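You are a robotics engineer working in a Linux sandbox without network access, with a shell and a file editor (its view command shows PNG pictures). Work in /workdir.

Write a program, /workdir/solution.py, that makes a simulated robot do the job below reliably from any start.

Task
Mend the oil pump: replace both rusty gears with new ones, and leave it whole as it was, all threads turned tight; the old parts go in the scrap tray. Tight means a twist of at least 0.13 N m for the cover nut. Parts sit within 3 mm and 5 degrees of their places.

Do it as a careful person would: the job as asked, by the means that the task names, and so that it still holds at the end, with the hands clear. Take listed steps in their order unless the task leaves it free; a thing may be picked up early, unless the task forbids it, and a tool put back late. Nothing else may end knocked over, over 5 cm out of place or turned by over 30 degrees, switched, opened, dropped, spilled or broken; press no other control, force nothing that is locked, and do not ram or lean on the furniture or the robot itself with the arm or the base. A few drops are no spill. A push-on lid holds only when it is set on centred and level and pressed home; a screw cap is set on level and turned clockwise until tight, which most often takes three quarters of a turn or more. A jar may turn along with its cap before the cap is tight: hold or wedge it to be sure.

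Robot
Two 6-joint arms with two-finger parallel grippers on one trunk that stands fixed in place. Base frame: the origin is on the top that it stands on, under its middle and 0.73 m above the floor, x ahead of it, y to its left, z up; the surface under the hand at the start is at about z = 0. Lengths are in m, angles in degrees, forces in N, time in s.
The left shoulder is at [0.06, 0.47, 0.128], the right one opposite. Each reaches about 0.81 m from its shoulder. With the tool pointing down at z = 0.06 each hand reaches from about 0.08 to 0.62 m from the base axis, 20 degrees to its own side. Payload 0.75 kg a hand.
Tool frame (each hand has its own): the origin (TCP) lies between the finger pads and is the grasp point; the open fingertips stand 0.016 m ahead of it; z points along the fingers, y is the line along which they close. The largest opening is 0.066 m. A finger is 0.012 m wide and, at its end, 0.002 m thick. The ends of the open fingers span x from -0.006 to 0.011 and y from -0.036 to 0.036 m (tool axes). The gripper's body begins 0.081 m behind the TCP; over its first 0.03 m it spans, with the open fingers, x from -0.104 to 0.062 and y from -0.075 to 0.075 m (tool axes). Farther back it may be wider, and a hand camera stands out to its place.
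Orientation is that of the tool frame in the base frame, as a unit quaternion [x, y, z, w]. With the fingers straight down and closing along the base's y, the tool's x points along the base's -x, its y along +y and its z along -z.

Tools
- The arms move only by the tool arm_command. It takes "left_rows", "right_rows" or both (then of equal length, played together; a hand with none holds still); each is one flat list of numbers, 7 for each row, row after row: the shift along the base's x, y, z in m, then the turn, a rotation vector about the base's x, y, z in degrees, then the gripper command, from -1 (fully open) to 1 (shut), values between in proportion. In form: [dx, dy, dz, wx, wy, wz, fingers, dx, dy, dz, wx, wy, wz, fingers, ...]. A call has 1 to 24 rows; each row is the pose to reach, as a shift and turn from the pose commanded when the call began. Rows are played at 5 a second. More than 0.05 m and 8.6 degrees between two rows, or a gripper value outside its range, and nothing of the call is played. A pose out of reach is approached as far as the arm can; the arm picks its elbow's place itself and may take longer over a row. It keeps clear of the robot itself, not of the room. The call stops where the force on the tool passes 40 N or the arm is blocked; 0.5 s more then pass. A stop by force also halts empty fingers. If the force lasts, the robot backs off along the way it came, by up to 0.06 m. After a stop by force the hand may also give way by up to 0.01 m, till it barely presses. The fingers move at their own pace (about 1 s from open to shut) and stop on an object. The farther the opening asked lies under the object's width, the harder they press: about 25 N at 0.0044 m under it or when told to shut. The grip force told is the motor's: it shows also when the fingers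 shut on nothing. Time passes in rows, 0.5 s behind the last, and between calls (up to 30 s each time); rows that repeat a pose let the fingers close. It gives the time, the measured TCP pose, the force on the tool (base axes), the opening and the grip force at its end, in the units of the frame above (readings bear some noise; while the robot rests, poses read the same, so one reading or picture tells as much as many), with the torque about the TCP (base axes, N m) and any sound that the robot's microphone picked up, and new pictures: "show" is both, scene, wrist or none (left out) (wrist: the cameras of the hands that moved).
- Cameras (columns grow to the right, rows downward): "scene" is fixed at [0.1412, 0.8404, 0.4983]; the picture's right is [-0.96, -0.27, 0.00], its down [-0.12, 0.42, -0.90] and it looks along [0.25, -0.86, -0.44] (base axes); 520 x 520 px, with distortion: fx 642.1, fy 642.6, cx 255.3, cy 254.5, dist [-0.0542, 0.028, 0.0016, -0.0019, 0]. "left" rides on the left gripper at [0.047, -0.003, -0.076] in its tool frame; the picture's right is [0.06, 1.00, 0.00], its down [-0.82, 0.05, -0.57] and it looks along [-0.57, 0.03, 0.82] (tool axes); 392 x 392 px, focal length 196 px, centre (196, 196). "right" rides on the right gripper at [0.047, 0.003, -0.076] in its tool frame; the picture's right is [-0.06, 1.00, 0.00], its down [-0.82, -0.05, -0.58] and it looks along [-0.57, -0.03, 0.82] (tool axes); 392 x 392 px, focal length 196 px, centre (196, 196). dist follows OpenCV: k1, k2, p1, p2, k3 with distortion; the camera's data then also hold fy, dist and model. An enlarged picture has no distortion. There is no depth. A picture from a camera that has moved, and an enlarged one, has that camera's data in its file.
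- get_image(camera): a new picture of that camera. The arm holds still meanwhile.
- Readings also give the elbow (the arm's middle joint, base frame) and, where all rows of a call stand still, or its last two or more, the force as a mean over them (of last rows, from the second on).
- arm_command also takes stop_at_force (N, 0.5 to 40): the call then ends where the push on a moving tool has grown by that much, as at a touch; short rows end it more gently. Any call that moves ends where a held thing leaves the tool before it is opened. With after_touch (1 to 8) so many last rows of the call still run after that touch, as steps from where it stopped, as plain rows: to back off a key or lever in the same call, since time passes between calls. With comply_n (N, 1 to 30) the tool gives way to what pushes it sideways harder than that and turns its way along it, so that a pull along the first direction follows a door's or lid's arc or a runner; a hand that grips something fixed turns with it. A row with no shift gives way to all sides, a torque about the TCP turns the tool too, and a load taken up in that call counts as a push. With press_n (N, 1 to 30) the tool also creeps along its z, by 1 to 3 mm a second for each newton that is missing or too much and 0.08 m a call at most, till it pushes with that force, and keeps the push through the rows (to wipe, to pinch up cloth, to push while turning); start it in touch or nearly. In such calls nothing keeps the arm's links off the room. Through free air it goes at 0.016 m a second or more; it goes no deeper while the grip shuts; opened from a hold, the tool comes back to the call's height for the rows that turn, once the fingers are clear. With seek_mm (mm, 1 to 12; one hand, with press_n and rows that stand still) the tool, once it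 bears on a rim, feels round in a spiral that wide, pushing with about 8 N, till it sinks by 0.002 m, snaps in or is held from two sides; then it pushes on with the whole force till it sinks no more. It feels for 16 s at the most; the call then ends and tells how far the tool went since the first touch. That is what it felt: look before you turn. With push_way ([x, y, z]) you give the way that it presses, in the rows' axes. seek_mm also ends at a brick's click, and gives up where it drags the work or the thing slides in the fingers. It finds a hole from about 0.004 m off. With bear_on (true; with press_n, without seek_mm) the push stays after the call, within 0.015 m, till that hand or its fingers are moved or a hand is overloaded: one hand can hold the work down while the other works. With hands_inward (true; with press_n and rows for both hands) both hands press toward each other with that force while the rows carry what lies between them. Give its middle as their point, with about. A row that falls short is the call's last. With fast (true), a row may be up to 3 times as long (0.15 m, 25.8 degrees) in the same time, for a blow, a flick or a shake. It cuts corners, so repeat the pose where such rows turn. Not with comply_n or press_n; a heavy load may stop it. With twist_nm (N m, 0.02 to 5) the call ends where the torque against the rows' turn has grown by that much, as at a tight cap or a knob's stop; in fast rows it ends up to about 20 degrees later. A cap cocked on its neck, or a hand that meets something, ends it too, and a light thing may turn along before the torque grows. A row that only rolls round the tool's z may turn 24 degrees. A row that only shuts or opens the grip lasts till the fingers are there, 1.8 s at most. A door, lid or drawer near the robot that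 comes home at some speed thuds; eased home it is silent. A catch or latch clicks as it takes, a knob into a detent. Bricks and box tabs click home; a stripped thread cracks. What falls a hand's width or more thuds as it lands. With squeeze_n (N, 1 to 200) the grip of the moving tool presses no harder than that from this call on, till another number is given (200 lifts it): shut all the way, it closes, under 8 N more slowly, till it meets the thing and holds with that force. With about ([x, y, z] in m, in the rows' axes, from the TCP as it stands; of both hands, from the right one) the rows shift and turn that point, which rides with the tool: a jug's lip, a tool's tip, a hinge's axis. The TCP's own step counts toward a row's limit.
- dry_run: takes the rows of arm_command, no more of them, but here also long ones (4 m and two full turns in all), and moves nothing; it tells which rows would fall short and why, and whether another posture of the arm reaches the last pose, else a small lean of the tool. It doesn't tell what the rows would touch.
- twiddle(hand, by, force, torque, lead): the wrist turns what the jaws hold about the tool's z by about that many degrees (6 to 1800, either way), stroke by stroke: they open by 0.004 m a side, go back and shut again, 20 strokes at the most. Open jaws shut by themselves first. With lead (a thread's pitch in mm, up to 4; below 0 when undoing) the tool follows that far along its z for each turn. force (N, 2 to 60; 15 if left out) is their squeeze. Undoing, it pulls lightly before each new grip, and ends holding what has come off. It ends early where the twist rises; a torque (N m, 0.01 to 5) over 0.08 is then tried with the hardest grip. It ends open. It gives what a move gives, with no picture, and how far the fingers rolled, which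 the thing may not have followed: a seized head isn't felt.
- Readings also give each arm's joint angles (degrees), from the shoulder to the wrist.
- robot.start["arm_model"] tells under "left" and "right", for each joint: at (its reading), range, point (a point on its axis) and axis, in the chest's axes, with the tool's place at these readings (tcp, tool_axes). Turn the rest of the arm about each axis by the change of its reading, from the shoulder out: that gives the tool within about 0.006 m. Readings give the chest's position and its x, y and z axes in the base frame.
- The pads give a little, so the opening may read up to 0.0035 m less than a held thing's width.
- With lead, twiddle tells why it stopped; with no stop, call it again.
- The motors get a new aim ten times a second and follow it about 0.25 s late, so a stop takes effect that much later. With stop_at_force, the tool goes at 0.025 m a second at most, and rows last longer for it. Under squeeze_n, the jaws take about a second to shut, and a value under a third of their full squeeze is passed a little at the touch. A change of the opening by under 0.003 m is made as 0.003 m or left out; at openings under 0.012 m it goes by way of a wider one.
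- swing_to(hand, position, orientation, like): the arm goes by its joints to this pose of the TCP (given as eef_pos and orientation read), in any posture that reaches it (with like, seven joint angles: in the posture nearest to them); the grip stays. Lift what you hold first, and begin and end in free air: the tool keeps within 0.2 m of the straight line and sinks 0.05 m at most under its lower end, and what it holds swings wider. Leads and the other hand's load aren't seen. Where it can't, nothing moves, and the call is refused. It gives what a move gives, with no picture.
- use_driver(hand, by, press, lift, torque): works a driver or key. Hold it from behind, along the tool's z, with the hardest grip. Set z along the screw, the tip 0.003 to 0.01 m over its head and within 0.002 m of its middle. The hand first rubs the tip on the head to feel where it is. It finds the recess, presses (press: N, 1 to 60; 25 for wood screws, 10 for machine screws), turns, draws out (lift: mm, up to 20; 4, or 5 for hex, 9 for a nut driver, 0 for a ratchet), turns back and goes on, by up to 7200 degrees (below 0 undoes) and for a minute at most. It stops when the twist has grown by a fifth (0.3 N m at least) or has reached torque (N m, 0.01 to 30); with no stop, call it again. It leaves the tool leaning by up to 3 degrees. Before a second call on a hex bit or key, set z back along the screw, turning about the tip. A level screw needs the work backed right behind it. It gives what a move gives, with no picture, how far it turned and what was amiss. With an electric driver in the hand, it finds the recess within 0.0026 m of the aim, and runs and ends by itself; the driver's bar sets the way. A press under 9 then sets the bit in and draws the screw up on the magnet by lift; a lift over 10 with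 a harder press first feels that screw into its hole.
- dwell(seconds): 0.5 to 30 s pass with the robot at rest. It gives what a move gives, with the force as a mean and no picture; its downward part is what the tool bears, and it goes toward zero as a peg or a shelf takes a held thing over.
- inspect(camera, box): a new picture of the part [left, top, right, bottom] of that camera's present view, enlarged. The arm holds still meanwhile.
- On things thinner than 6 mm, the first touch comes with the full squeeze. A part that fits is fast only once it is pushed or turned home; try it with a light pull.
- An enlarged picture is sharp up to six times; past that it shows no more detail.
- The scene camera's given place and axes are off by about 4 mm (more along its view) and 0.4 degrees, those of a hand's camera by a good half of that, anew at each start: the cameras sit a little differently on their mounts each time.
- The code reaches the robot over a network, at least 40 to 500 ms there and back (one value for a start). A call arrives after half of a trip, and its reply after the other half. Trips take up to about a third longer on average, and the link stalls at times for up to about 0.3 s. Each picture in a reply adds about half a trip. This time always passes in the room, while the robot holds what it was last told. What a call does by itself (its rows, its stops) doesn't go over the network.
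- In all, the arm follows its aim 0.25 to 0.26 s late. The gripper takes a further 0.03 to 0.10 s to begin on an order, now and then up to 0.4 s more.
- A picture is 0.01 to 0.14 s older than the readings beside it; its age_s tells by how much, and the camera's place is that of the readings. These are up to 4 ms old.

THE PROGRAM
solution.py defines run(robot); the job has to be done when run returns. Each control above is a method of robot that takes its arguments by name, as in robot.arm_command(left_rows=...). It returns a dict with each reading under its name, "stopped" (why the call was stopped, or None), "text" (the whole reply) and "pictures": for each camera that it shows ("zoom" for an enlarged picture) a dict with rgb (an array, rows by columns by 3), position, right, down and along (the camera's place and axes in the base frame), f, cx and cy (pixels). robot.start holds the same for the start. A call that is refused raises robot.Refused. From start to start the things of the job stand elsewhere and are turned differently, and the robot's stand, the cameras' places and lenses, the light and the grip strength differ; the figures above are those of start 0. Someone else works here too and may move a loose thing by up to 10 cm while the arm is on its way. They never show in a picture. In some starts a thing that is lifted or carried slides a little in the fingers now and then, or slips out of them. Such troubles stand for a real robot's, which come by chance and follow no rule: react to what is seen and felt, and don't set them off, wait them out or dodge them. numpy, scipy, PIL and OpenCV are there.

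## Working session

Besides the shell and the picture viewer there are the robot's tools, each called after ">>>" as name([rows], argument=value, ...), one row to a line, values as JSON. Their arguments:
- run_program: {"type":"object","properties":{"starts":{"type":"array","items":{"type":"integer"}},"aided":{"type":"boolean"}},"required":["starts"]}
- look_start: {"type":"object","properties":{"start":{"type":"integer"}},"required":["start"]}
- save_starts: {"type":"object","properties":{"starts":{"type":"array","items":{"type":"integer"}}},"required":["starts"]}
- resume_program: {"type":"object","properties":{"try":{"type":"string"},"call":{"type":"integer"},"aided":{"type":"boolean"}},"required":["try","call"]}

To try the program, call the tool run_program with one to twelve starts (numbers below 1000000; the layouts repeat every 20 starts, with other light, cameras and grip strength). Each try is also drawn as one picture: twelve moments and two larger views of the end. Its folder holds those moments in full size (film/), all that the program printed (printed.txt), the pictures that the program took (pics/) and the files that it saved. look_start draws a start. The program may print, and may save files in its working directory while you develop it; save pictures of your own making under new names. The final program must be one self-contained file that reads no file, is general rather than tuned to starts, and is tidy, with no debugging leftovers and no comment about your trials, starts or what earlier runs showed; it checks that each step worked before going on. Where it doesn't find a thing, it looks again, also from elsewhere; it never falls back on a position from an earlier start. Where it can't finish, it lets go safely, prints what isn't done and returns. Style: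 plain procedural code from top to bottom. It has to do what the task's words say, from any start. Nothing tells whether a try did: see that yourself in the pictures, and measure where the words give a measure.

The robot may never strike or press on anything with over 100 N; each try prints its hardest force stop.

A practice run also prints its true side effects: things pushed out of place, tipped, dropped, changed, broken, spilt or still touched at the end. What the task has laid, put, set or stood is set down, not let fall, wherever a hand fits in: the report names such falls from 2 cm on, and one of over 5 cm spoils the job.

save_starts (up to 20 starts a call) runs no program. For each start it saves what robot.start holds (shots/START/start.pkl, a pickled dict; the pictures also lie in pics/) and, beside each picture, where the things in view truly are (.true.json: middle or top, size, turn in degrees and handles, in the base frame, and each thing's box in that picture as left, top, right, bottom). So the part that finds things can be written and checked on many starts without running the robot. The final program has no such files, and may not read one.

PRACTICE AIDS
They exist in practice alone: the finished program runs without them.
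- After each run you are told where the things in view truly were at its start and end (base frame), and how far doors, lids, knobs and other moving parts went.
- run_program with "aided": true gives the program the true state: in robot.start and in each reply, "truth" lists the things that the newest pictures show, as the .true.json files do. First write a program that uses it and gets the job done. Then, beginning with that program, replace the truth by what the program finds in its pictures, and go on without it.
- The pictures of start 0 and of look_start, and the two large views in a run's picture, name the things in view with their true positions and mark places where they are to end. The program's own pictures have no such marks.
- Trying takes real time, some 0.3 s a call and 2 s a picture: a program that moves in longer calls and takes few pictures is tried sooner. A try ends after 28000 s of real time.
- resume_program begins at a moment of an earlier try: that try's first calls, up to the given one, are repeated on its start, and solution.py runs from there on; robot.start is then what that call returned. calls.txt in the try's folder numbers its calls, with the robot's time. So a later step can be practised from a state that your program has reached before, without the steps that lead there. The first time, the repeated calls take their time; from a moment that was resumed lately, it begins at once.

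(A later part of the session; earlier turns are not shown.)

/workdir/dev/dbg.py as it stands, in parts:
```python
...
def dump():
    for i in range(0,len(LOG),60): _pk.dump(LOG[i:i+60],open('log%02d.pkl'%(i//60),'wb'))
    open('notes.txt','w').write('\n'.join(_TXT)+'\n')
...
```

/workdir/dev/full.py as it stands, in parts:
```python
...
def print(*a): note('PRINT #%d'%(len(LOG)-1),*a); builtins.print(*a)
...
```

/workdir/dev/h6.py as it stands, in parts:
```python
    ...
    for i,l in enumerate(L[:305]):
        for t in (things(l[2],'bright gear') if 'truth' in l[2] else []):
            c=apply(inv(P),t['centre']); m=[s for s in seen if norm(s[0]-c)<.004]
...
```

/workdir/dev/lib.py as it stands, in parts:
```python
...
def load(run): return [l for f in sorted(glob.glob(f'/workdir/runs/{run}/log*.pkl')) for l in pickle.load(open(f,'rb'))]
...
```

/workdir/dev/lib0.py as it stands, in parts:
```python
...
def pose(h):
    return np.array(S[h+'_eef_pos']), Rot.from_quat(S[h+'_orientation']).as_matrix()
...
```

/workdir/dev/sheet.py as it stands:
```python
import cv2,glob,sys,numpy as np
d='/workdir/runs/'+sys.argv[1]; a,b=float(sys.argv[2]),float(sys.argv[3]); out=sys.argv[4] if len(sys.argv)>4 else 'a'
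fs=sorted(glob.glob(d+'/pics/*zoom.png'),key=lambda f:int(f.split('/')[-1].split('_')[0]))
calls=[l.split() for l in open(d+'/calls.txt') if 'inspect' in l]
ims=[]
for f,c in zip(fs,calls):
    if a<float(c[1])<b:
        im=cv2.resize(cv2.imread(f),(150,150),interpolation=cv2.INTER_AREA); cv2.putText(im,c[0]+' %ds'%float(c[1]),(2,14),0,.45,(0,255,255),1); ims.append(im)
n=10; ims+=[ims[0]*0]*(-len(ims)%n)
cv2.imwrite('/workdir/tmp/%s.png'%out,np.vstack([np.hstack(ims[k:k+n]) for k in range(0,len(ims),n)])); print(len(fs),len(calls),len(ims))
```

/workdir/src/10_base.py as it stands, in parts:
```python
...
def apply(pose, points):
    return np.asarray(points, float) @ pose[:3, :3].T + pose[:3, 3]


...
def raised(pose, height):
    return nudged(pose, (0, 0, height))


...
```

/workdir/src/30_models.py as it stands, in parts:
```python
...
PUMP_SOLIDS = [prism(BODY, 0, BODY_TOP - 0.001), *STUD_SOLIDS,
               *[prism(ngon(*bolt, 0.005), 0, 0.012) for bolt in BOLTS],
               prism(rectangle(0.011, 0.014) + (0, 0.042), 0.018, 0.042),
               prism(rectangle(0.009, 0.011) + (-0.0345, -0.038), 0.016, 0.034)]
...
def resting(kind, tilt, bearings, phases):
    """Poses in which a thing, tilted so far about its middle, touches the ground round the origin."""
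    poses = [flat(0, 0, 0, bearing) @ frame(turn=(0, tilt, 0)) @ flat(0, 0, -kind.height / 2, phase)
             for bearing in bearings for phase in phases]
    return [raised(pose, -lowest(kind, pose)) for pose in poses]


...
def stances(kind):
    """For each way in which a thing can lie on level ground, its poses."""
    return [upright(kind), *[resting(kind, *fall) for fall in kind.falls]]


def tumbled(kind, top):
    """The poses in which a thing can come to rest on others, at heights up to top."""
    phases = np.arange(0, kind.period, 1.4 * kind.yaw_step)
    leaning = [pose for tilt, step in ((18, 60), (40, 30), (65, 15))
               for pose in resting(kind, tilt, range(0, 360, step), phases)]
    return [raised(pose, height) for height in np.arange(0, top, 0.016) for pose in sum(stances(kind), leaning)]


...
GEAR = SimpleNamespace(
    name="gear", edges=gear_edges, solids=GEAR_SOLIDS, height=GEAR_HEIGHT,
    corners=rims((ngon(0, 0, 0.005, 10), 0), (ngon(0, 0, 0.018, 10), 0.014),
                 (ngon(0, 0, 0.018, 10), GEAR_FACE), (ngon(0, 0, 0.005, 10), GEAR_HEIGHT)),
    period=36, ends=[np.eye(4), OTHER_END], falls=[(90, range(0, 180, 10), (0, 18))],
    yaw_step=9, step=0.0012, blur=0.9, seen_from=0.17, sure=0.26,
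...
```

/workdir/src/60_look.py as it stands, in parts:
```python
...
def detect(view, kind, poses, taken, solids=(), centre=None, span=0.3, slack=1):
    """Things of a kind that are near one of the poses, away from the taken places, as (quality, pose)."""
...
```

```bash
cd /workdir && awk '/===== .* fit_gear/{p=1} p' runs/023_start132/notes.txt | cut -c1-175 | grep -v "detect" | head -48; echo ...; tail -22 runs/023_start132/notes.txt | cut -c1-175 | grep -v -E "^ |Traceback"; echo; grep -B4 -A3 STOPPED runs/023_start134/notes.txt | grep -B4 -A3 "limit at" | cut -c1-170; grep -E "recognise gear.*\(-[23]" runs/023_start148/notes.txt | cut -c1-150
```

```text
===== 279 fit_gear gear
#279 t549 choose_grip right slant 0 
#280 t556 fly l (-415.1 163.5 273.1) h45 lean0 q[9, -27, 107, -1, 102, -16] miss [-0.3  1.7  3.1  0.1 -0.3 -0.1] calls 1 
#281 t559 fly r (205.6 -125.9 106.9) h152 lean0 q[72, -14, 130, -1, 66, -6] miss [-0.8 -2.1  2.2 -0.3  0.3 -0.1] calls 1 
#282 t559 recognise gear True 0.51 (203.3 -125.9 0.2 y7.7 t0.1) ERR [-0.5  2.2  0.2] y1 tilt 0 
#284 t563 recognise gear True 0.54 (202.5 -125.4 0.2 y7.8 t0.1) ERR [-1.3  2.7  0.2] y1 tilt 0 
#284 t563 settle True calls 0 miss [-0.8 -0.2 -1.1 -0.2  0.2 -0.3] 
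#285 t564 take_hold r (201.3 -124.5 60.6) h152 lean0 q[72, -9, 135, -1, 56, -5] w11.0 F[-0.1, -1.3, 0.6] M[0.24, 0.0, -0.04] cpu 1.7
#287 t567 measure_hold True 0.59 change [-0.1  0.3 -0.1 -0.6 -0.  -0.1] (203.7 -125.9 93.3 y8.0 t0.2) ERR [0.  2.3 1.3] y0 tilt 0 
#287 t567 lift r (202.5 -125.3 153.6) h152 lean1 q[72, -17, 123, -1, 76, -5] w11.0 F[-0.7, -1.9, -2.8] M[0.03, 0.11, 0.04] 
#288 t571 fly r (-14.3 2.6 157.5) h144 lean1 q[73, 32, 58, -2, 92, 4] miss [-2.3 -2.  -3.3 -0.3  0.2  0.1] calls 1 
#289 t571 measure_hold True 0.6 change [ 0.1 -0.   0.   0.   0.1 -0.2] (-12.4 2.5 97.1 y0.1 t0.5) ERR [ 0.3 -0.1  0.1] y0 tilt 1 
#290 t571 sight_pump True 0.75 moved [-0.4  0.2 -0.2 -0.   0.1  0.1] 
#291 t573 fly r (-16.8 1.3 156.5) h144 lean1 q[74, 32, 58, -1, 91, 4] miss [ 0.2 -0.8 -2.2 -0.2 -0.2 -0.2] calls 1 
#293 t575 measure_hold True 0.61 change [-0.  -0.1  0.1  0.1  0.   0.2] (-13.9 0.2 45.2 y-0.5 t0.5) ERR [-0.5  0.6 -0.8] y1 tilt 0 
#294 t575 sight_pump True 0.68 moved [ 0.9 -0.5 -0.3 -0.1 -0.1 -0. ] 
#299 t583 settle True calls 5 miss [ 1.2  0.3  0.  -0.8  0.9  0.8] 
#306 t592 lower above -0.6 calls 7 miss [1.6 0.  0.6 0.4 3.9 0.6] w11.2 F[-0.9, -2.8, 2.2] M[0.05, 0.26, -0.04] 
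#310 t597 sight_pump True 0.73 moved [-0.4  0.1  0.3  0.   0.2  0. ] 
#311 t597 recognise gear True 0.43 (-15.8 -0.0 11.2 y-3.7 t0.2) ERR [-0.3  0.1 -0.8] y-7 tilt 0 
HOME 0 gear True 0.43 [-0.5 -0.  -0.8] tilt 0.2
#312 t600 fly r (-15.2 3.0 139.0) h150 lean0 q[73, 32, 61, -1, 89, -3] miss [-0.2 -3.   1.8 -0.1  0.2  0. ] calls 1 
#313 t600 sight_pump True 0.75 moved [-0.  -0.1 -0.2  0.  -0.   0. ] 
#314 t600 recognise gear True 0.47 (-18.8 2.5 9.8 y-0.1 t3.6) ERR [-2.   1.4 -2.2] y-3 tilt 0 
HOME 0.06 gear True 0.47 [-3.5  2.5 -2.2] tilt 3.6
PRINT #314 Trying again: the new gear is not seated.
#318 t604 recognise gear True 0.38 (-16.1 0.2 10.7 y-8.4 t0.4) ERR [-0.4  0.1 -1.3] y-11 tilt 0 
#319 t604 choose_grip left slant 0 
#320 t610 fly r (440.2 -56.8 275.8) h105 lean0 q[8, -27, 107, 0, 101, -23] miss [ 0.4  2.2  0.8 -0.4  0.2 -0. ] calls 1 
#321 t614 fly l (-14.4 3.0 113.5) h-8 lean1 q[72, 27, 74, -1, 81, -6] miss [ 0.6 -3.4 -4.4 -0.3  0.4  0.1] calls 1 
#322 t614 sight_pump True 0.71 moved [ 0.2 -0.  -0.8  0.   0.2 -0. ] 
#323 t614 recognise gear True 0.72 (-15.4 -0.1 12.0 y2.9 t0.0) ERR [ 0.1 -0.1 -0. ] y-0 tilt 0 
#325 t618 recognise gear True 0.37 (-15.4 -0.3 11.5 y-9.9 t0.7) ERR [ 0.5 -0.2 -0.5] y-13 tilt 0 
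#328 t623 settle True calls 3 miss [ 0.1 -0.5  0.  -0.2 -0.3  0.4] 
#329 t624 take_hold l (-12.3 -0.6 70.7) h-10 lean1 q[72, 30, 78, -1, 75, -8] w11.2 F[2.0, -7.6, -0.3] M[0.21, 0.05, 0.0] 
# 330 STOPPED stopped in row 10 (left hand): the held thing left the tool; the commanded pose is now the measured one
# 330 arm_command stopped in row 10 (left hand): the held thing left the tool; the commanded pose is now the measured one
PRINT #331 Trying again: the gear slipped out of the fingers.
#335 t633 recognise gear False 0.07 (-14.0 -0.1 90.0 y-9.9 t0.6) ERR [ 1.   1.1 59. ] y-10 tilt 32 
#336 t633 recognise gear False 0.06 (-16.1 0.2 10.7 y-8.4 t0.4) ERR [ -1.1   1.3 -20.3] y-8 tilt 32 
#337 t636 fly l (-72.6 0.6 266.1) h0 lean22 q[71, -1, 87, 1, 75, 1] miss [  0.4  -0.8 -12.4  -0.1   1.6  -0.3] calls 1 
#339 t636 recognise gear False 0.19 (-35.1 -31.1 74.5 y11.9 t69.5) ERR [  4.9 -29.1  26. ] y12 tilt 32 
#340 t636 recognise gear False 0.16 (-17.4 34.7 48.4 y23.4 t63.9) ERR [21.6 34.8  2.3] y-13 tilt 32 
#341 t636 recognise gear False 0.19 (-27.1 -32.0 62.6 y13.7 t62.1) ERR [ 11.5 -29.7  17.2] y14 tilt 32 
#342 t636 recognise gear False 0.12 (86.2 231.5 19.2 y176.0 t89.1) ERR [ 74.5 237.7 -38.3] y-4 tilt 32 
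#343 t670 fly l (-64.0 -3.9 261.9) h0 lean21 q[72, 1, 86, 0, 75, 2] miss [ 3.1 -1.4 -8.3 -0.2  1.2 -0.2] calls 1 
#345 t670 recognise gear False 0.16 (60.6 -41.7 17.3 y81.3 t89.4) ERR [ 80.5 -14.  -40.5] y9 tilt 32 
#346 t670 recognise gear False 0.16 (-34.2 -31.5 76.5 y13.2 t66.2) ERR [  5.3 -29.5  29.4] y13 tilt 32 
...
<run_path>.Stuck: no hand can get at the gear

PRINT #406 t 921.0 calls 407

#370 t595 choose_grip left slant 0 
#371 t600 fly r (463.7 58.5 275.5) h122 lean1 q[8, -28, 108, 1, 99, -21] miss [-0.6  2.6  4.8 -0.5  0.4  0. ] calls 1 
#372 t604 fly l (-215.0 -118.2 106.6) h-0 lean1 q[74, -19, 134, 4, 66, -20] miss [ 3.2 -0.4  2.5  0.5 -0.6  0.2] calls 1 
#373 t604 recognise cover True 0.62 (-214.6 -118.6 0.1 y-0.1 t0.4) ERR [1.4 1.8 0.1] y-0 tilt 0 
# 374 STOPPED stopped in row 19 (left hand): the force on the tool passed its limit at 52 N (the readings are from after the stop); the commanded pose is now the measured
# 374 arm_command stopped in row 19 (left hand): the force on the tool passed its limit at 52 N (the readings are from after the stop); the commanded pose is now the meas
#375 t608 recognise cover False 0.06 (-214.6 -118.6 0.1 y-0.1 t0.4) ERR [27.9 49.3  0.1] y1 tilt 0 
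PRINT #375 Trying again: the cover is not between the fingers.
--
#237 t413 recognise gear True 0.63 (-237.6 33.7 4.0 y-0.1 t0.1) ERR [1.6 1.4 0. ] y-0 tilt 0 
#260 t446 recognise gear True 0.66 (-299.9 34.8 4.0 y-2.3 t0.1) ERR [2.5 2.5 0. ] y-0 tilt 0 
```

```bash
cd /workdir && grep -E "^#(3[4-9]|40)" runs/023_start132/notes.txt | grep -E "fly|True|hunt" | cut -c1-150; python3 dev/sheet.py 023_start132 626 925 a
```

```text
#34 t68 sight_pump True 0.64 moved [-1.1 -1.   0.2 -0.1  0.2  0. ] 
#37 t77 fly l (-364.3 120.2 275.3) h-15 lean0 q[27, -29, 108, -1, 103, -57] miss [ 0.9  2.2  1.1 -0.7 -0.2 -0. ] calls 1 
#38 t77 sight_pump True 0.61 moved [-2.   0.2  1.4 -0.   0.   0. ] 
#343 t670 fly l (-64.0 -3.9 261.9) h0 lean21 q[72, 1, 86, 0, 75, 2] miss [ 3.1 -1.4 -8.3 -0.2  1.2 -0.2] calls 1 
#350 t705 fly l (-42.7 6.3 273.6) h-0 lean1 q[71, 22, 51, -1, 108, 1] miss [  1.2  -1.6 -10.   -0.2   1.    0.2] calls 1 
#352 t705 recognise gear True 0.29 (11.9 18.4 -6.7 y74.3 t99.2) ERR [ 27.8  46.2 -69.1] y2 tilt 32 
#361 t742 fly l (-129.5 -13.8 229.8) h0 lean1 q[73, 1, 89, -1, 91, 3] miss [ 0.6 -0.  -6.7 -0.   1.  -0. ] calls 1 
#365 t762 fly l (-51.9 31.3 256.8) h-0 lean20 q[66, 4, 82, 3, 76, -4] miss [ 1.1  2.  -3.3  0.   0.3  0. ] calls 1 
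#375 t798 fly l (-206.5 6.3 228.1) h-0 lean1 q[68, -13, 105, -1, 90, -1] miss [ 0.1  0.1 -5.6 -0.   0.8  0.1] calls 1 
#382 t821 fly l (-22.8 -14.6 254.2) h0 lean20 q[73, 10, 76, 0, 77, 4] miss [ 0.6 -0.8 -0.2 -0.  -0.1 -0.3] calls 1 
#393 t862 fly l (-179.7 -148.5 215.4) h-30 lean20 q[94, -16, 113, 4, 66, -7] miss [-1.2 -1.1 -1.6  0.1  0.3 -0.1] calls 3 
#400 t886 fly l (-13.0 22.1 251.9) h-0 lean20 q[68, 12, 73, 1, 78, -2] miss [ 0.9  1.2  2.  -0.2  0.1  0.1] calls 3 
#402 t886 recognise gear True 0.27 (-9.7 -27.4 15.7 y24.6 t84.3) ERR [ 32.  -25.6 -39.6] y-11 tilt 32 
#403 t886 hunt gear(-9.7 -27.4 16.1 y-11.4 t84.3)ERR [ 32.  -25.6 -39.2] y-11 tilt 32 cpu 363.2
156 156 60
```

View /workdir/tmp/a.png

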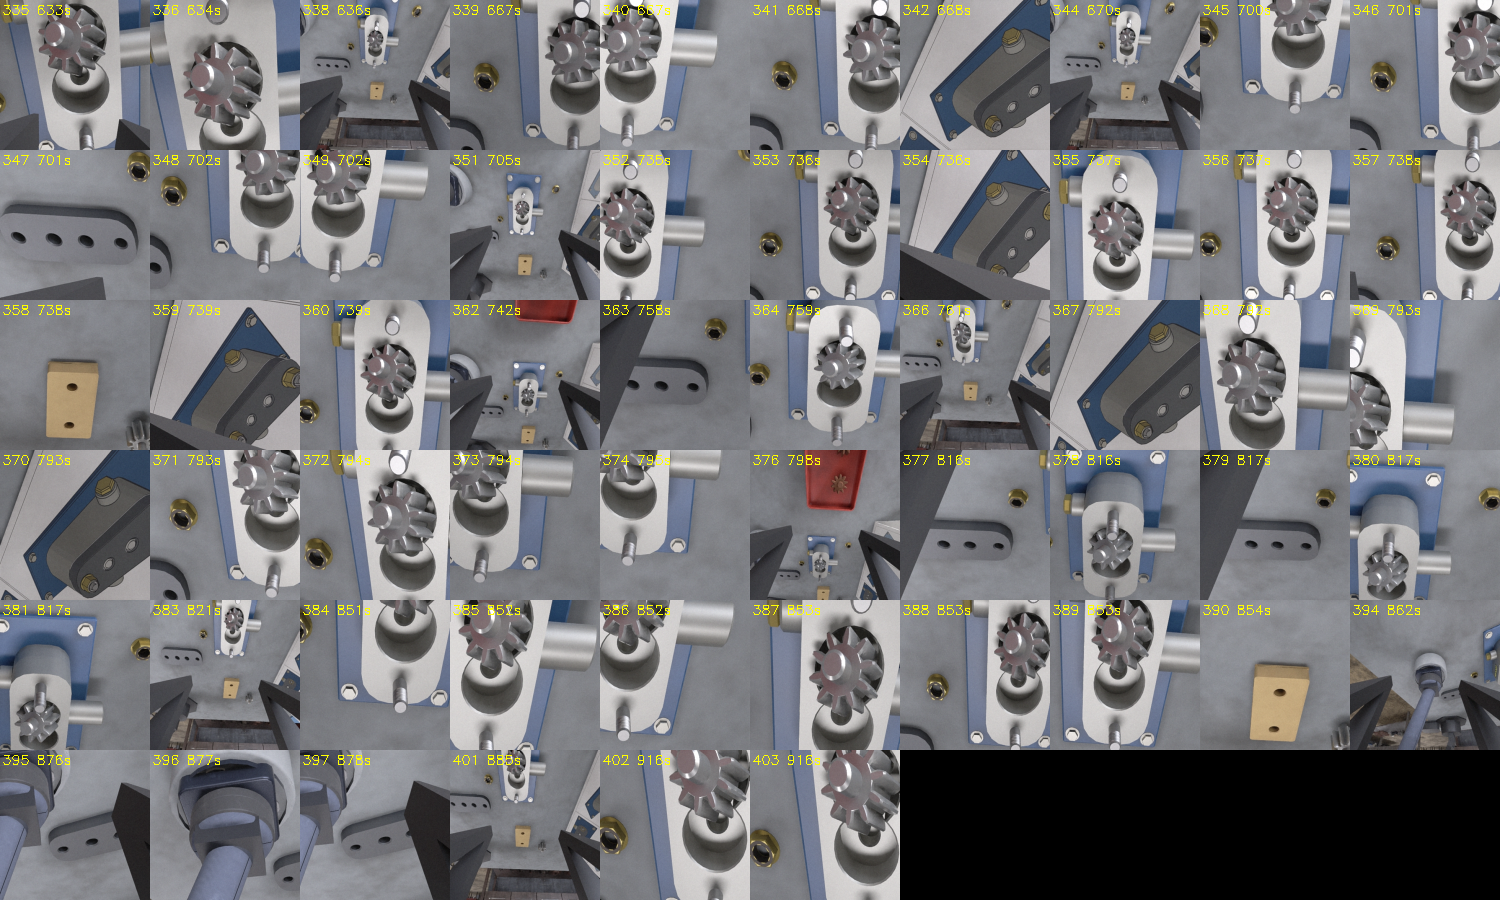

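```bash
cd /workdir; cat dev/lib.py; nproc; cat > dev/rp.py <<'P'
# replay a logged run offline with its own code; save every pick_out/recognise input in a call range
import sys,pickle,glob,copy,types
run,a,b=sys.argv[1],int(sys.argv[2]),int(sys.argv[3])
G={'__name__':'x'}; exec(open('/workdir/runs/%s/solution.py'%run).read(),G)
L=G['_load'](run); G['RESUME']=(run,len(L)); out=[]
class End(BaseException): pass
def strip(shop):
    s=copy.copy(shop); s.arms=[copy.copy(x) for x in shop.arms]; s.busy=s.arms[shop.busy.name=='right']
    for x in s.arms: x.robot=None
    return s
hunt=G['hunt']
def h(shop,thing):
    if len(G['LOG'])<a: return hunt(shop,thing)
    s=copy.deepcopy(strip(shop)); k=[i for i,t in enumerate(shop.things) if t is thing][0]
    pickle.dump((s,k,len(G['LOG']),G['_P']),open('/workdir/tmp/%s_%d.pkl'%(run,a),'wb')); print('saved at',len(G['LOG'])); raise End
G['hunt']=h
try: G['experiment'](G['Spy'](types.SimpleNamespace(start=L[0][2],Refused=KeyError)))
except End: pass
P
cd dev && time python3 rp.py 023_start132 330 0 | tail -2; cd ..; grep -h -E "hunt gear" runs/01[4-9]*/notes.txt runs/02*/notes.txt | cut -c1-120 | awk 'NR<=40' ; grep -l -E "hunt gear\(-?[0-5]?[0-9]\.[0-9] -?[0-3]?[0-9]\.[0-9] " runs/*/notes.txt
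```

```text
import glob,pickle,sys
exec(''.join(open(f).read() for f in sorted(glob.glob('/workdir/src/*.py'))))
sys.path.insert(0,'/workdir/dev')
from mont import mont,plot
np.set_printoptions(precision=2,suppress=True,linewidth=200)
def mm(t): return (np.asarray(t)*([1000]*3+[1]*3)[:len(t)]).round(2)
def load(run): return [l for f in sorted(glob.glob(f'/workdir/runs/{run}/log*.pkl')) for l in pickle.load(open(f,'rb'))]
def things(r,name): return [t for t in r['truth'] if t['name']==name]
def reading(r,h):
    p=frame(r[h+'_eef_pos']); p[:3,:3]=Rotation.from_quat(r[h+'_orientation']).as_matrix(); return p
def replay_views(run,expfile,n=None):
    """run the experiment offline on its log and collect the views"""
    g=dict(globals()); src=''.join(open(f).read() for f in sorted(glob.glob('/workdir/src/*.py')))+''.join(open('/workdir/dev/'+f).read() for f in ['dbg.py']+expfile)
    exec(src,g); g['RESUME']=(run,n or 10**6); views={}
    old=g['look']
    def look(arm,*a,**k):
        v=old(arm,*a,**k); v.arm=arm; v.mount=arm.mount; v.truth=g['LOG'][-1][2].get('truth'); views[len(g['LOG'])-1]=v; return v
    g['look']=look
    try: g['experiment'](g['Spy'](SimpleNamespace(start=None,Refused=KeyError)))
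    except AttributeError as e: print('end',e)
    return views,g
def topdown(view,pose,z,half,res,cx=0,cy=0):
    n=int(2*half/res); xs=(np.arange(n)+.5)*res-half; X,Y=np.meshgrid(xs+cx,-xs+cy)
    return sample(view.image,project(view,apply(pose,np.dstack([X,Y,np.full_like(X,z)]))))
def draw(view,edges,pose,scale=2,col=(0,255,0),im=None):
    if im is None: im=cv2.resize(np.clip(view.image[...,::-1],0,255).astype(np.uint8),None,fx=scale,fy=scale,interpolation=cv2.INTER_CUBIC)
    for p in (project(view,apply(pose,edges[:,:3]))+.5)*scale-.5: cv2.circle(im,(int(round(p[0])),int(round(p[1]))),1,col,-1)
    return im
def bundle(items,make,params,free=None,widths=(3,2,1.4,1,.7,.7),prior=1.0):
    """items: (view, expected pose in camera, doubt, solids); make(params)(eye)-> edges (unfiltered), mask"""
    params=dict(params); free=free or list(params); p0=dict(params); poses=[it[1] for it in items]; K=len(free)
    for width in widths:
        H=np.eye(K)/prior**2; b=np.array([(p0[k]-params[k])/prior**2 for k in free]); fs=[]
        for n,(v,exp,doubt,solids) in enumerate(items):
            def model(eye): e,m=make(params)(eye); return e[m]
            poses[n],cov,f=fit_model(v,model,exp,doubt,solids,poses[n],(width,)); fs.append(round(f,2)); pose=poses[n]; eye=inv(pose)[:3,3]
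            e,m=make(params)(eye); pts=apply(pose,e[:,:3]); m=m&in_picture(v,project(v,pts))&~hidden(pts,np.zeros(3),solids); e=e[m]
            nr,pl,w=edges_nearby(v,e,pose,int(3*width+1)); f=lambda e,p:(nr*project(v,apply(p,e[:,:3]))).sum(1)
            r0=f(e,pose); ms=pl-r0[:,None]; vo=w*np.exp(-.5*(ms/width)**2); t=vo.sum(1); miss=(vo*ms).sum(1)/(t+1e-12); W=t/(t+.15)
            A=np.array([(f(make({**params,k:params[k]+.01})(eye)[0][m],pose)-r0)/.01 for k in free]).T
            st=np.array([1e-5]*3+[.01]*3); B=np.array([(f(e,pose@frame(*(np.eye(6)[j]*st).reshape(2,3)))-r0)/st[j] for j in range(6)]).T
            Hb=inv(B.T*W@B+inv(doubt)); C=A.T*W@B
            H+=A.T*W@A-C@Hb@C.T; b+=A.T*W@miss-C@Hb@(B.T*W@miss-inv(doubt)@twist_of(inv(exp)@pose))
        d=np.linalg.solve(H,b)
        for k,x in zip(free,d): params[k]+=x
    sd=np.sqrt(np.diag(inv(H)))
    print(' '.join(f'{k}={params[k]:.2f}({s:.2f})' for k,s in zip(free,sd)),fs)
    return params,poses
def true_pose(t,P,height):
    return inv(P)@flat(t['centre'][0],t['centre'][1],t['centre'][2]-height/2,t['yaw'])
def show(items,poses,make,params,cols=3,size=520,crop=True):
    ims=[]
    for (v,_,_,solids),pose in zip(items,poses):
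        def model(eye): e,m=make(params)(eye); return e[m]
        e=visible(v,model,pose,solids); px=project(v,apply(pose,e[:,:3])); c=(px.min(0)+px.max(0))/2; h=(px.max(0)-px.min(0)).max()*.6; s=size/2/h
        im=cv2.warpAffine(np.clip(v.image[...,::-1]*1.3,0,255).astype(np.uint8),np.array([[s,0,size/2-s*c[0]],[0,s,size/2-s*c[1]]]),(size,size),flags=cv2.INTER_CUBIC)
        for p in (px-c)*s+size/2: cv2.circle(im,(int(round(p[0])),int(round(p[1]))),1,(0,255,0),-1)
        ims.append(im)
    cv2.imwrite('/workdir/tmp/a.png',mont(ims,cols))
2
Trying again: the new gear is not seated.
Trying again: the gear slipped out of the fingers.
#271 t480 hunt gear(321.7 185.8 0.0 y10.5 t0.0)ERR [ 3.6  2.2 -0. ] y-0 tilt 0 cpu 2.2
#277 t491 hunt gear(321.9 185.4 0.0 y10.5 t0.0)ERR [ 3.8  1.8 -0. ] y-0 tilt 0 cpu 2.9
#283 t502 hunt gear(321.5 185.7 0.0 y10.8 t0.0)ERR [ 3.5  2.1 -0. ] y-0 tilt 0 cpu 2.8
#289 t514 hunt gear(321.3 185.2 0.0 y10.9 t0.0)ERR [ 3.3  1.6 -0. ] y-0 tilt 0 cpu 2.9
#295 t526 hunt gear(321.8 185.3 0.0 y10.6 t0.0)ERR [ 3.8  1.7 -0. ] y-0 tilt 0 cpu 2.9
#301 t538 hunt gear(321.6 185.9 0.0 y10.7 t0.0)ERR [ 3.6  2.3 -0. ] y-0 tilt 0 cpu 2.9
#265 t526 hunt gear(131.3 -28.4 0.0 y0.7 t0.0)ERR [-1.1  1.5 -0. ] y-0 tilt 0 cpu 2.9
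#271 t540 hunt gear(131.0 -27.4 0.0 y0.4 t0.0)ERR [-1.5  2.5 -0. ] y-1 tilt 0 cpu 2.9
#277 t554 hunt gear(131.7 -28.9 0.0 y0.5 t0.0)ERR [-0.7  1.  -0. ] y-1 tilt 0 cpu 2.9
#283 t567 hunt gear(132.2 -29.2 0.0 y0.5 t0.0)ERR [-0.2  0.7 -0. ] y-1 tilt 0 cpu 2.9
#289 t580 hunt gear(131.6 -27.8 0.0 y0.3 t0.0)ERR [-0.9  2.1 -0. ] y-1 tilt 0 cpu 2.9
#295 t593 hunt gear(131.3 -28.5 0.0 y0.5 t0.0)ERR [-1.2  1.4 -0. ] y-0 tilt 0 cpu 2.9
#292 t546 hunt gear(54.3 -227.8 0.0 y18.3 t0.0)ERR [  69.4 -228.7  -12. ] y-16 tilt 0 cpu 16.7
#289 t461 hunt gear(365.3 -79.1 0.0 y29.1 t0.0)TRUTH none cpu 27.8
#307 t507 hunt gear(367.3 -78.3 0.0 y28.9 t0.0)ERR [ 2.  -0.2 -0. ] y-0 tilt 180 cpu 23.8
#287 t520 hunt gear(105.1 -6.9 0.0 y25.5 t0.0)ERR [ 1.3  0.2 -0. ] y-0 tilt 0 cpu 24.3
#286 t547 hunt gear(203.1 171.9 20.1 y11.5 t91.2)ERR [4.  0.5 1.5] y9 tilt 90 cpu 72.5
#358 t683 hunt gear(250.7 219.4 0.0 y23.2 t0.0)ERR [ 4.8  1.3 -0. ] y-1 tilt 0 cpu 21.5
#322 t587 hunt gear(289.3 131.0 10.7 y-2.2 t87.3)ERR [ 3.1  1.6 -6.1] y10 tilt 90 cpu 24.4
#357 t671 hunt gear(195.9 -68.9 17.0 y0.6 t88.3)ERR [ 1.2  0.1 -0.2] y-5 tilt 90 cpu 21.1
#384 t737 hunt gear(164.0 -104.3 20.1 y100.5 t89.3)ERR [2.2 2.5 3.4] y-8 tilt 90 cpu 20.3
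#243 t461 hunt gear(8.4 6.7 33.7 y16.1 t24.0)ERR [0.  0.6 0.4] y-2 tilt 23 cpu 54.6
#271 t599 hunt gear(-26.8 3.4 33.1 y3.6 t30.0)ERR [-0.9 -0.6 -0.6] y-2 tilt 29 cpu 236.0
#287 t634 hunt gear(-175.3 -71.2 18.4 y15.3 t90.2)ERR [-1.3  0.7  0.3] y14 tilt 90 cpu 258.3
#301 t535 hunt gear(151.1 -84.2 22.3 y9.3 t93.7)ERR [-0.5  2.2  1.6] y12 tilt 94 cpu 99.8
#304 t537 hunt gear(-46.4 -167.5 18.0 y17.8 t90.5)ERR [-1.4 -1.1 -0.2] y6 tilt 90 cpu 73.5
#403 t886 hunt gear(-9.7 -27.4 16.1 y-11.4 t84.3)ERR [ 32.  -25.6 -39.2] y-11 tilt 32 cpu 363.2
#314 t512 hunt gear(10.3 -242.5 18.4 y0.3 t91.6)ERR [-3.1 -3.6 -0.3] y-3 tilt 90 cpu 30.9
runs/018_start81/notes.txt
runs/018_start93/notes.txt
runs/023_start132/notes.txtTraceback (most recent call last):
  File "<string>", line 1626, in attempt
  File "<string>", line 1594, in fit_gear
  File "<string>", line 1549, in pick_up
  File "<string>", line 1748, in g
  File "<string>", line 1378, in lift
  File "<string>", line 765, in move
  File "<string>", line 742, in follow
  File "<string>", line 729, in play
x.Lost: the gear slipped out of the fingers

During handling of the above exception, another exception occurred:

Traceback (most recent call last):
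  File "/workdir/dev/rp.py", line 17, in <module>
    try: G['experiment'](G['Spy'](types.SimpleNamespace(start=L[0][2],Refused=KeyError)))
         ~~~~~~~~~~~~~~~^^^^^^^^^^^^^^^^^^^^^^^^^^^^^^^^^^^^^^^^^^^^^^^^^^^^^^^^^^^^^^^^^
  File "<string>", line 1787, in experiment
  File "<string>", line 1680, in run
  File "<string>", line 1748, in g
  File "<string>", line 1633, in attempt
  File "/workdir/dev/rp.py", line 15, in h
    pickle.dump((s,k,len(G['LOG']),G['_P']),open('/workdir/tmp/%s_%d.pkl'%(run,a),'wb')); print('saved at',len(G['LOG'])); raise End
    ~~~~~~~~~~~^^^^^^^^^^^^^^^^^^^^^^^^^^^^^^^^^^^^^^^^^^^^^^^^^^^^^^^^^^^^^^^^^^^^^^^^^
_pickle.PicklingError: Can't pickle <function cover_edges at 0x7f4b9204fec0>: import of module 'x' failed

real	1m10.663s
user	1m18.083s
sys	0m2.849s
```

```bash
cd /workdir/dev && cat > rp.py <<'P'
# replay a logged run offline with its own code; save the views of a call range
import sys,pickle,copy,types
run,a,b=sys.argv[1],int(sys.argv[2]),int(sys.argv[3])
G={'__name__':'x'}; exec(open('/workdir/runs/%s/solution.py'%run).read(),G)
L=G['_load'](run); G['RESUME']=(run,len(L)); out={}
class End(BaseException): pass
look=G['look']
def lk(arm,*x):
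    v=look(arm,*x); n=len(G['LOG'])-1
    if n>b: raise End
    if n>=a:
        w=copy.copy(v); w.tensors={}; w.box=L[n][1]['box']; w.truth=L[n][2].get('truth'); w.P=G['_P']
        w.things=[(t.kind.name,t.pose.copy()) for t in G['SHOP'].things]; out[n]=w
    return v
G['look']=lk
try: G['experiment'](G['Spy'](types.SimpleNamespace(start=L[0][2],Refused=KeyError)))
except End: pass
pickle.dump(out,open('/workdir/tmp/v_%s.pkl'%run,'wb')); print(run,[(n,v.box[2]-v.box[0]) for n,v in out.items()])
P
export OMP_NUM_THREADS=1; (python3 rp.py 023_start132 335 403 | tail -1) & (python3 rp.py 018_start81 225 272 | tail -1; python3 rp.py 018_start93 225 272 | tail -1); wait; grep -E "hunt gear|PRINT" ../runs/018_start{81,93}/notes.txt | cut -c1-140
```

```text
018_start81 [(226, 104), (238, 105), (239, 86), (241, 296), (242, 80), (243, 80), (246, 296), (247, 130), (249, 112), (253, 125), (255, 252), (257, 124), (265, 105), (266, 307), (271, 105)]
018_start93 [(231, 207), (233, 296), (234, 117), (236, 107), (245, 106), (246, 84), (248, 296), (249, 80), (250, 80), (251, 80), (252, 80), (253, 80), (254, 80), (255, 80), (256, 80), (258, 296), (259, 80), (260, 80), (261, 80), (262, 80), (264, 296), (265, 80), (266, 80), (267, 80), (269, 296), (270, 80), (271, 80)]
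023_start132 [(335, 93), (336, 80), (338, 296), (339, 80), (340, 80), (341, 80), (342, 80), (344, 296), (345, 80), (346, 80), (347, 80), (348, 80), (349, 80), (351, 296), (352, 80), (353, 80), (354, 80), (355, 80), (356, 80), (357, 80), (358, 80), (359, 80), (360, 80), (362, 296), (363, 80), (364, 80), (366, 296), (367, 80), (368, 80), (369, 80), (370, 80), (371, 80), (372, 80), (373, 80), (374, 80), (376, 296), (377, 80), (378, 80), (379, 80), (380, 80), (381, 80), (383, 296), (384, 80), (385, 80), (386, 80), (387, 80), (388, 106), (389, 96), (390, 80), (394, 296), (395, 80), (396, 80), (397, 80), (401, 296), (402, 80), (403, 80)]
../runs/018_start81/notes.txt:PRINT #234 Trying again: the gear slipped out of the fingers.
../runs/018_start81/notes.txt:#243 t461 hunt gear(8.4 6.7 33.7 y16.1 t24.0)ERR [0.  0.6 0.4] y-2 tilt 23 cpu 54.6
../runs/018_start81/notes.txt:PRINT #473 Trying again: the nut slipped out of the fingers.
../runs/018_start81/notes.txt:PRINT #483 Stopped: no hand can get at the nut. Not done: tighten a cover nut.
../runs/018_start81/notes.txt:PRINT #486 t 902.7 calls 487
../runs/018_start93/notes.txt:PRINT #203 Trying again: the cover slipped out of the fingers.
../runs/018_start93/notes.txt:PRINT #241 Trying again: the gear slipped out of the fingers.
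../runs/018_start93/notes.txt:#271 t599 hunt gear(-26.8 3.4 33.1 y3.6 t30.0)ERR [-0.9 -0.6 -0.6] y-2 tilt 29 cpu 236.0
../runs/018_start93/notes.txt:PRINT #347 Trying again: the gear slipped out of the fingers.
../runs/018_start93/notes.txt:PRINT #456 Trying again: the cover slipped out of the fingers.
../runs/018_start93/notes.txt:PRINT #505 Trying again: the nut slipped out of the fingers.
../runs/018_start93/notes.txt:PRINT #725 The pump is mended.
../runs/018_start93/notes.txt:PRINT #725 t 1407.2 calls 726
```

```bash
cd /workdir/dev && cat > t1.py <<'P'
from lib import *
import time
cases=[('023_start132',[338,344,351,366,383,401],[340,355,357,371,388]),('018_start93',[248,258,269],[270]),('018_start81',[241],[242])]
def groups(kind,top):
    phases=np.arange(0,kind.period,1.4*kind.yaw_step)
    g=stances(kind)+[resting(kind,tilt,range(0,360,step),phases) for tilt,step in ((18,60),(40,30),(65,15))]
    return [[raised(p,h) for h in np.arange(0,top,0.016) for p in ps] for ps in g]
def groups2(kind,top):
    phases=np.arange(0,kind.period,1.4*kind.yaw_step)
    g=stances(kind)+[resting(kind,tilt,range(0,360,step),phases) for tilt,step in ((15,60),(30,30),(47,24),(67,15))]
    return [[raised(p,h) for h in np.arange(0,top,0.016) for p in ps] for ps in g]
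def shrink(v,k):
    w=SimpleNamespace(**vars(v)); w.tensors={}; w.image=cv2.GaussianBlur(cv2.resize(v.image,None,fx=k,fy=k,interpolation=cv2.INTER_AREA),(0,0),.5); k=len(w.image)/len(v.image)
    w.clear=cv2.resize(v.clear,w.image.shape[:2],interpolation=cv2.INTER_NEAREST); w.clear[[0,-1]]=0; w.clear[:,[0,-1]]=0; w.focal=v.focal*k; w.centre=(v.centre+.5)*k-.5; return w
def rep(v,res):
    t=min((apply(inv(v.P),t['centre']) for t in v.truth if t['name']=='bright gear' and 5<t.get('tilt',0)<175),key=norm)
    res=sorted(res,key=lambda r:-r[0]); return ' '.join('%s%.3f'%('*' if norm(apply(p,(0,0,.027))-t)<.008 else '',q) for q,p in res[:7])
mode=sys.argv[1]
for run,wide,zoom in cases:
    V=pickle.load(open('/workdir/tmp/v_%s.pkl'%run,'rb'))
    for n in (wide if mode=='w' else zoom):
        v=V[n] if mode=='w' else shrink(V[n],80/160); print(run,n,v.image.shape[0],'px/mm %.2f'%(v.focal/norm(v.pose[:3,3]-(0,0,.06))/1000))
        for name,gs in (('all',[tumbled(GEAR,.085)]),('grp2',groups2(GEAR,.085))):
            t0=time.time(); r=[x for g in gs for x in detect(v,GEAR,g,[],PUMP_SOLIDS,np.array([-.014,0]),.04,4)]
            print('   ',name,'%.0fs'%(time.time()-t0),len(r),rep(v,r),flush=True)
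P
export OMP_NUM_THREADS=1; (timeout 1500 python3 t1.py w > ../tmp/w.txt 2>&1 &  timeout 1500 python3 t1.py z > ../tmp/z.txt 2>&1; wait); cat ../tmp/w.txt ../tmp/z.txt
```

```text
023_start132 338 392 px/mm 0.89
    all 39s 3 0.109 0.108 0.102
    grp2 50s 11 0.116 0.108 0.104 0.102 0.094 0.089 0.081
023_start132 344 392 px/mm 0.91
    all 39s 2 0.109 0.078
    grp2 50s 13 *0.172 *0.166 0.114 0.109 0.108 0.108 0.103
023_start132 351 392 px/mm 0.87
    all 37s 3 0.121 0.105 0.094
    grp2 45s 8 0.121 0.107 0.105 0.105 0.095 0.079 0.070
023_start132 366 392 px/mm 0.94
    all 34s 3 0.093 0.087 0.083
    grp2 43s 13 0.144 0.109 0.093 0.093 0.087 0.086 0.085
023_start132 383 392 px/mm 0.99
    all 30s 4 0.163 0.082 0.075 0.068
    grp2 39s 11 *0.176 0.163 0.105 0.098 0.096 0.095 0.094
023_start132 401 392 px/mm 1.01
    all 26s 4 0.187 0.179 0.133 0.076
    grp2 34s 9 0.187 0.179 0.133 0.105 0.090 0.079 0.076
018_start93 248 392 px/mm 0.92
Traceback (most recent call last):
  File "/workdir/dev/t1.py", line 25, in <module>
    print('   ',name,'%.0fs'%(time.time()-t0),len(r),rep(v,r),flush=True)
                                                     ~~~^^^^^
  File "/workdir/dev/t1.py", line 16, in rep
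    t=min((apply(inv(v.P),t['centre']) for t in v.truth if t['name']=='bright gear' and 5<t.get('tilt',0)<175),key=norm)
ValueError: min() iterable argument is empty
023_start132 340 196 px/mm 1.64
    all 27s 1 *0.189
    grp2 37s 5 *0.183 *0.146 0.057 0.056 0.040
023_start132 355 196 px/mm 1.61
    all 40s 2 0.079 0.073
    grp2 52s 3 *0.182 0.079 0.073
023_start132 357 196 px/mm 1.61
    all 34s 0 
    grp2 42s 2 *0.193 0.057
023_start132 371 196 px/mm 1.73
    all 25s 1 *0.135
    grp2 32s 7 *0.153 *0.136 0.082 0.074 0.053 0.048 0.047
023_start132 388 196 px/mm 1.38
    all 27s 1 0.074
    grp2 35s 6 *0.239 *0.104 0.074 0.074 0.066 0.060
018_start93 270 196 px/mm 1.69
Traceback (most recent call last):
  File "/workdir/dev/t1.py", line 25, in <module>
    print('   ',name,'%.0fs'%(time.time()-t0),len(r),rep(v,r),flush=True)
                                                     ~~~^^^^^
  File "/workdir/dev/t1.py", line 16, in rep
    t=min((apply(inv(v.P),t['centre']) for t in v.truth if t['name']=='bright gear' and 5<t.get('tilt',0)<175),key=norm)
ValueError: min() iterable argument is empty
```

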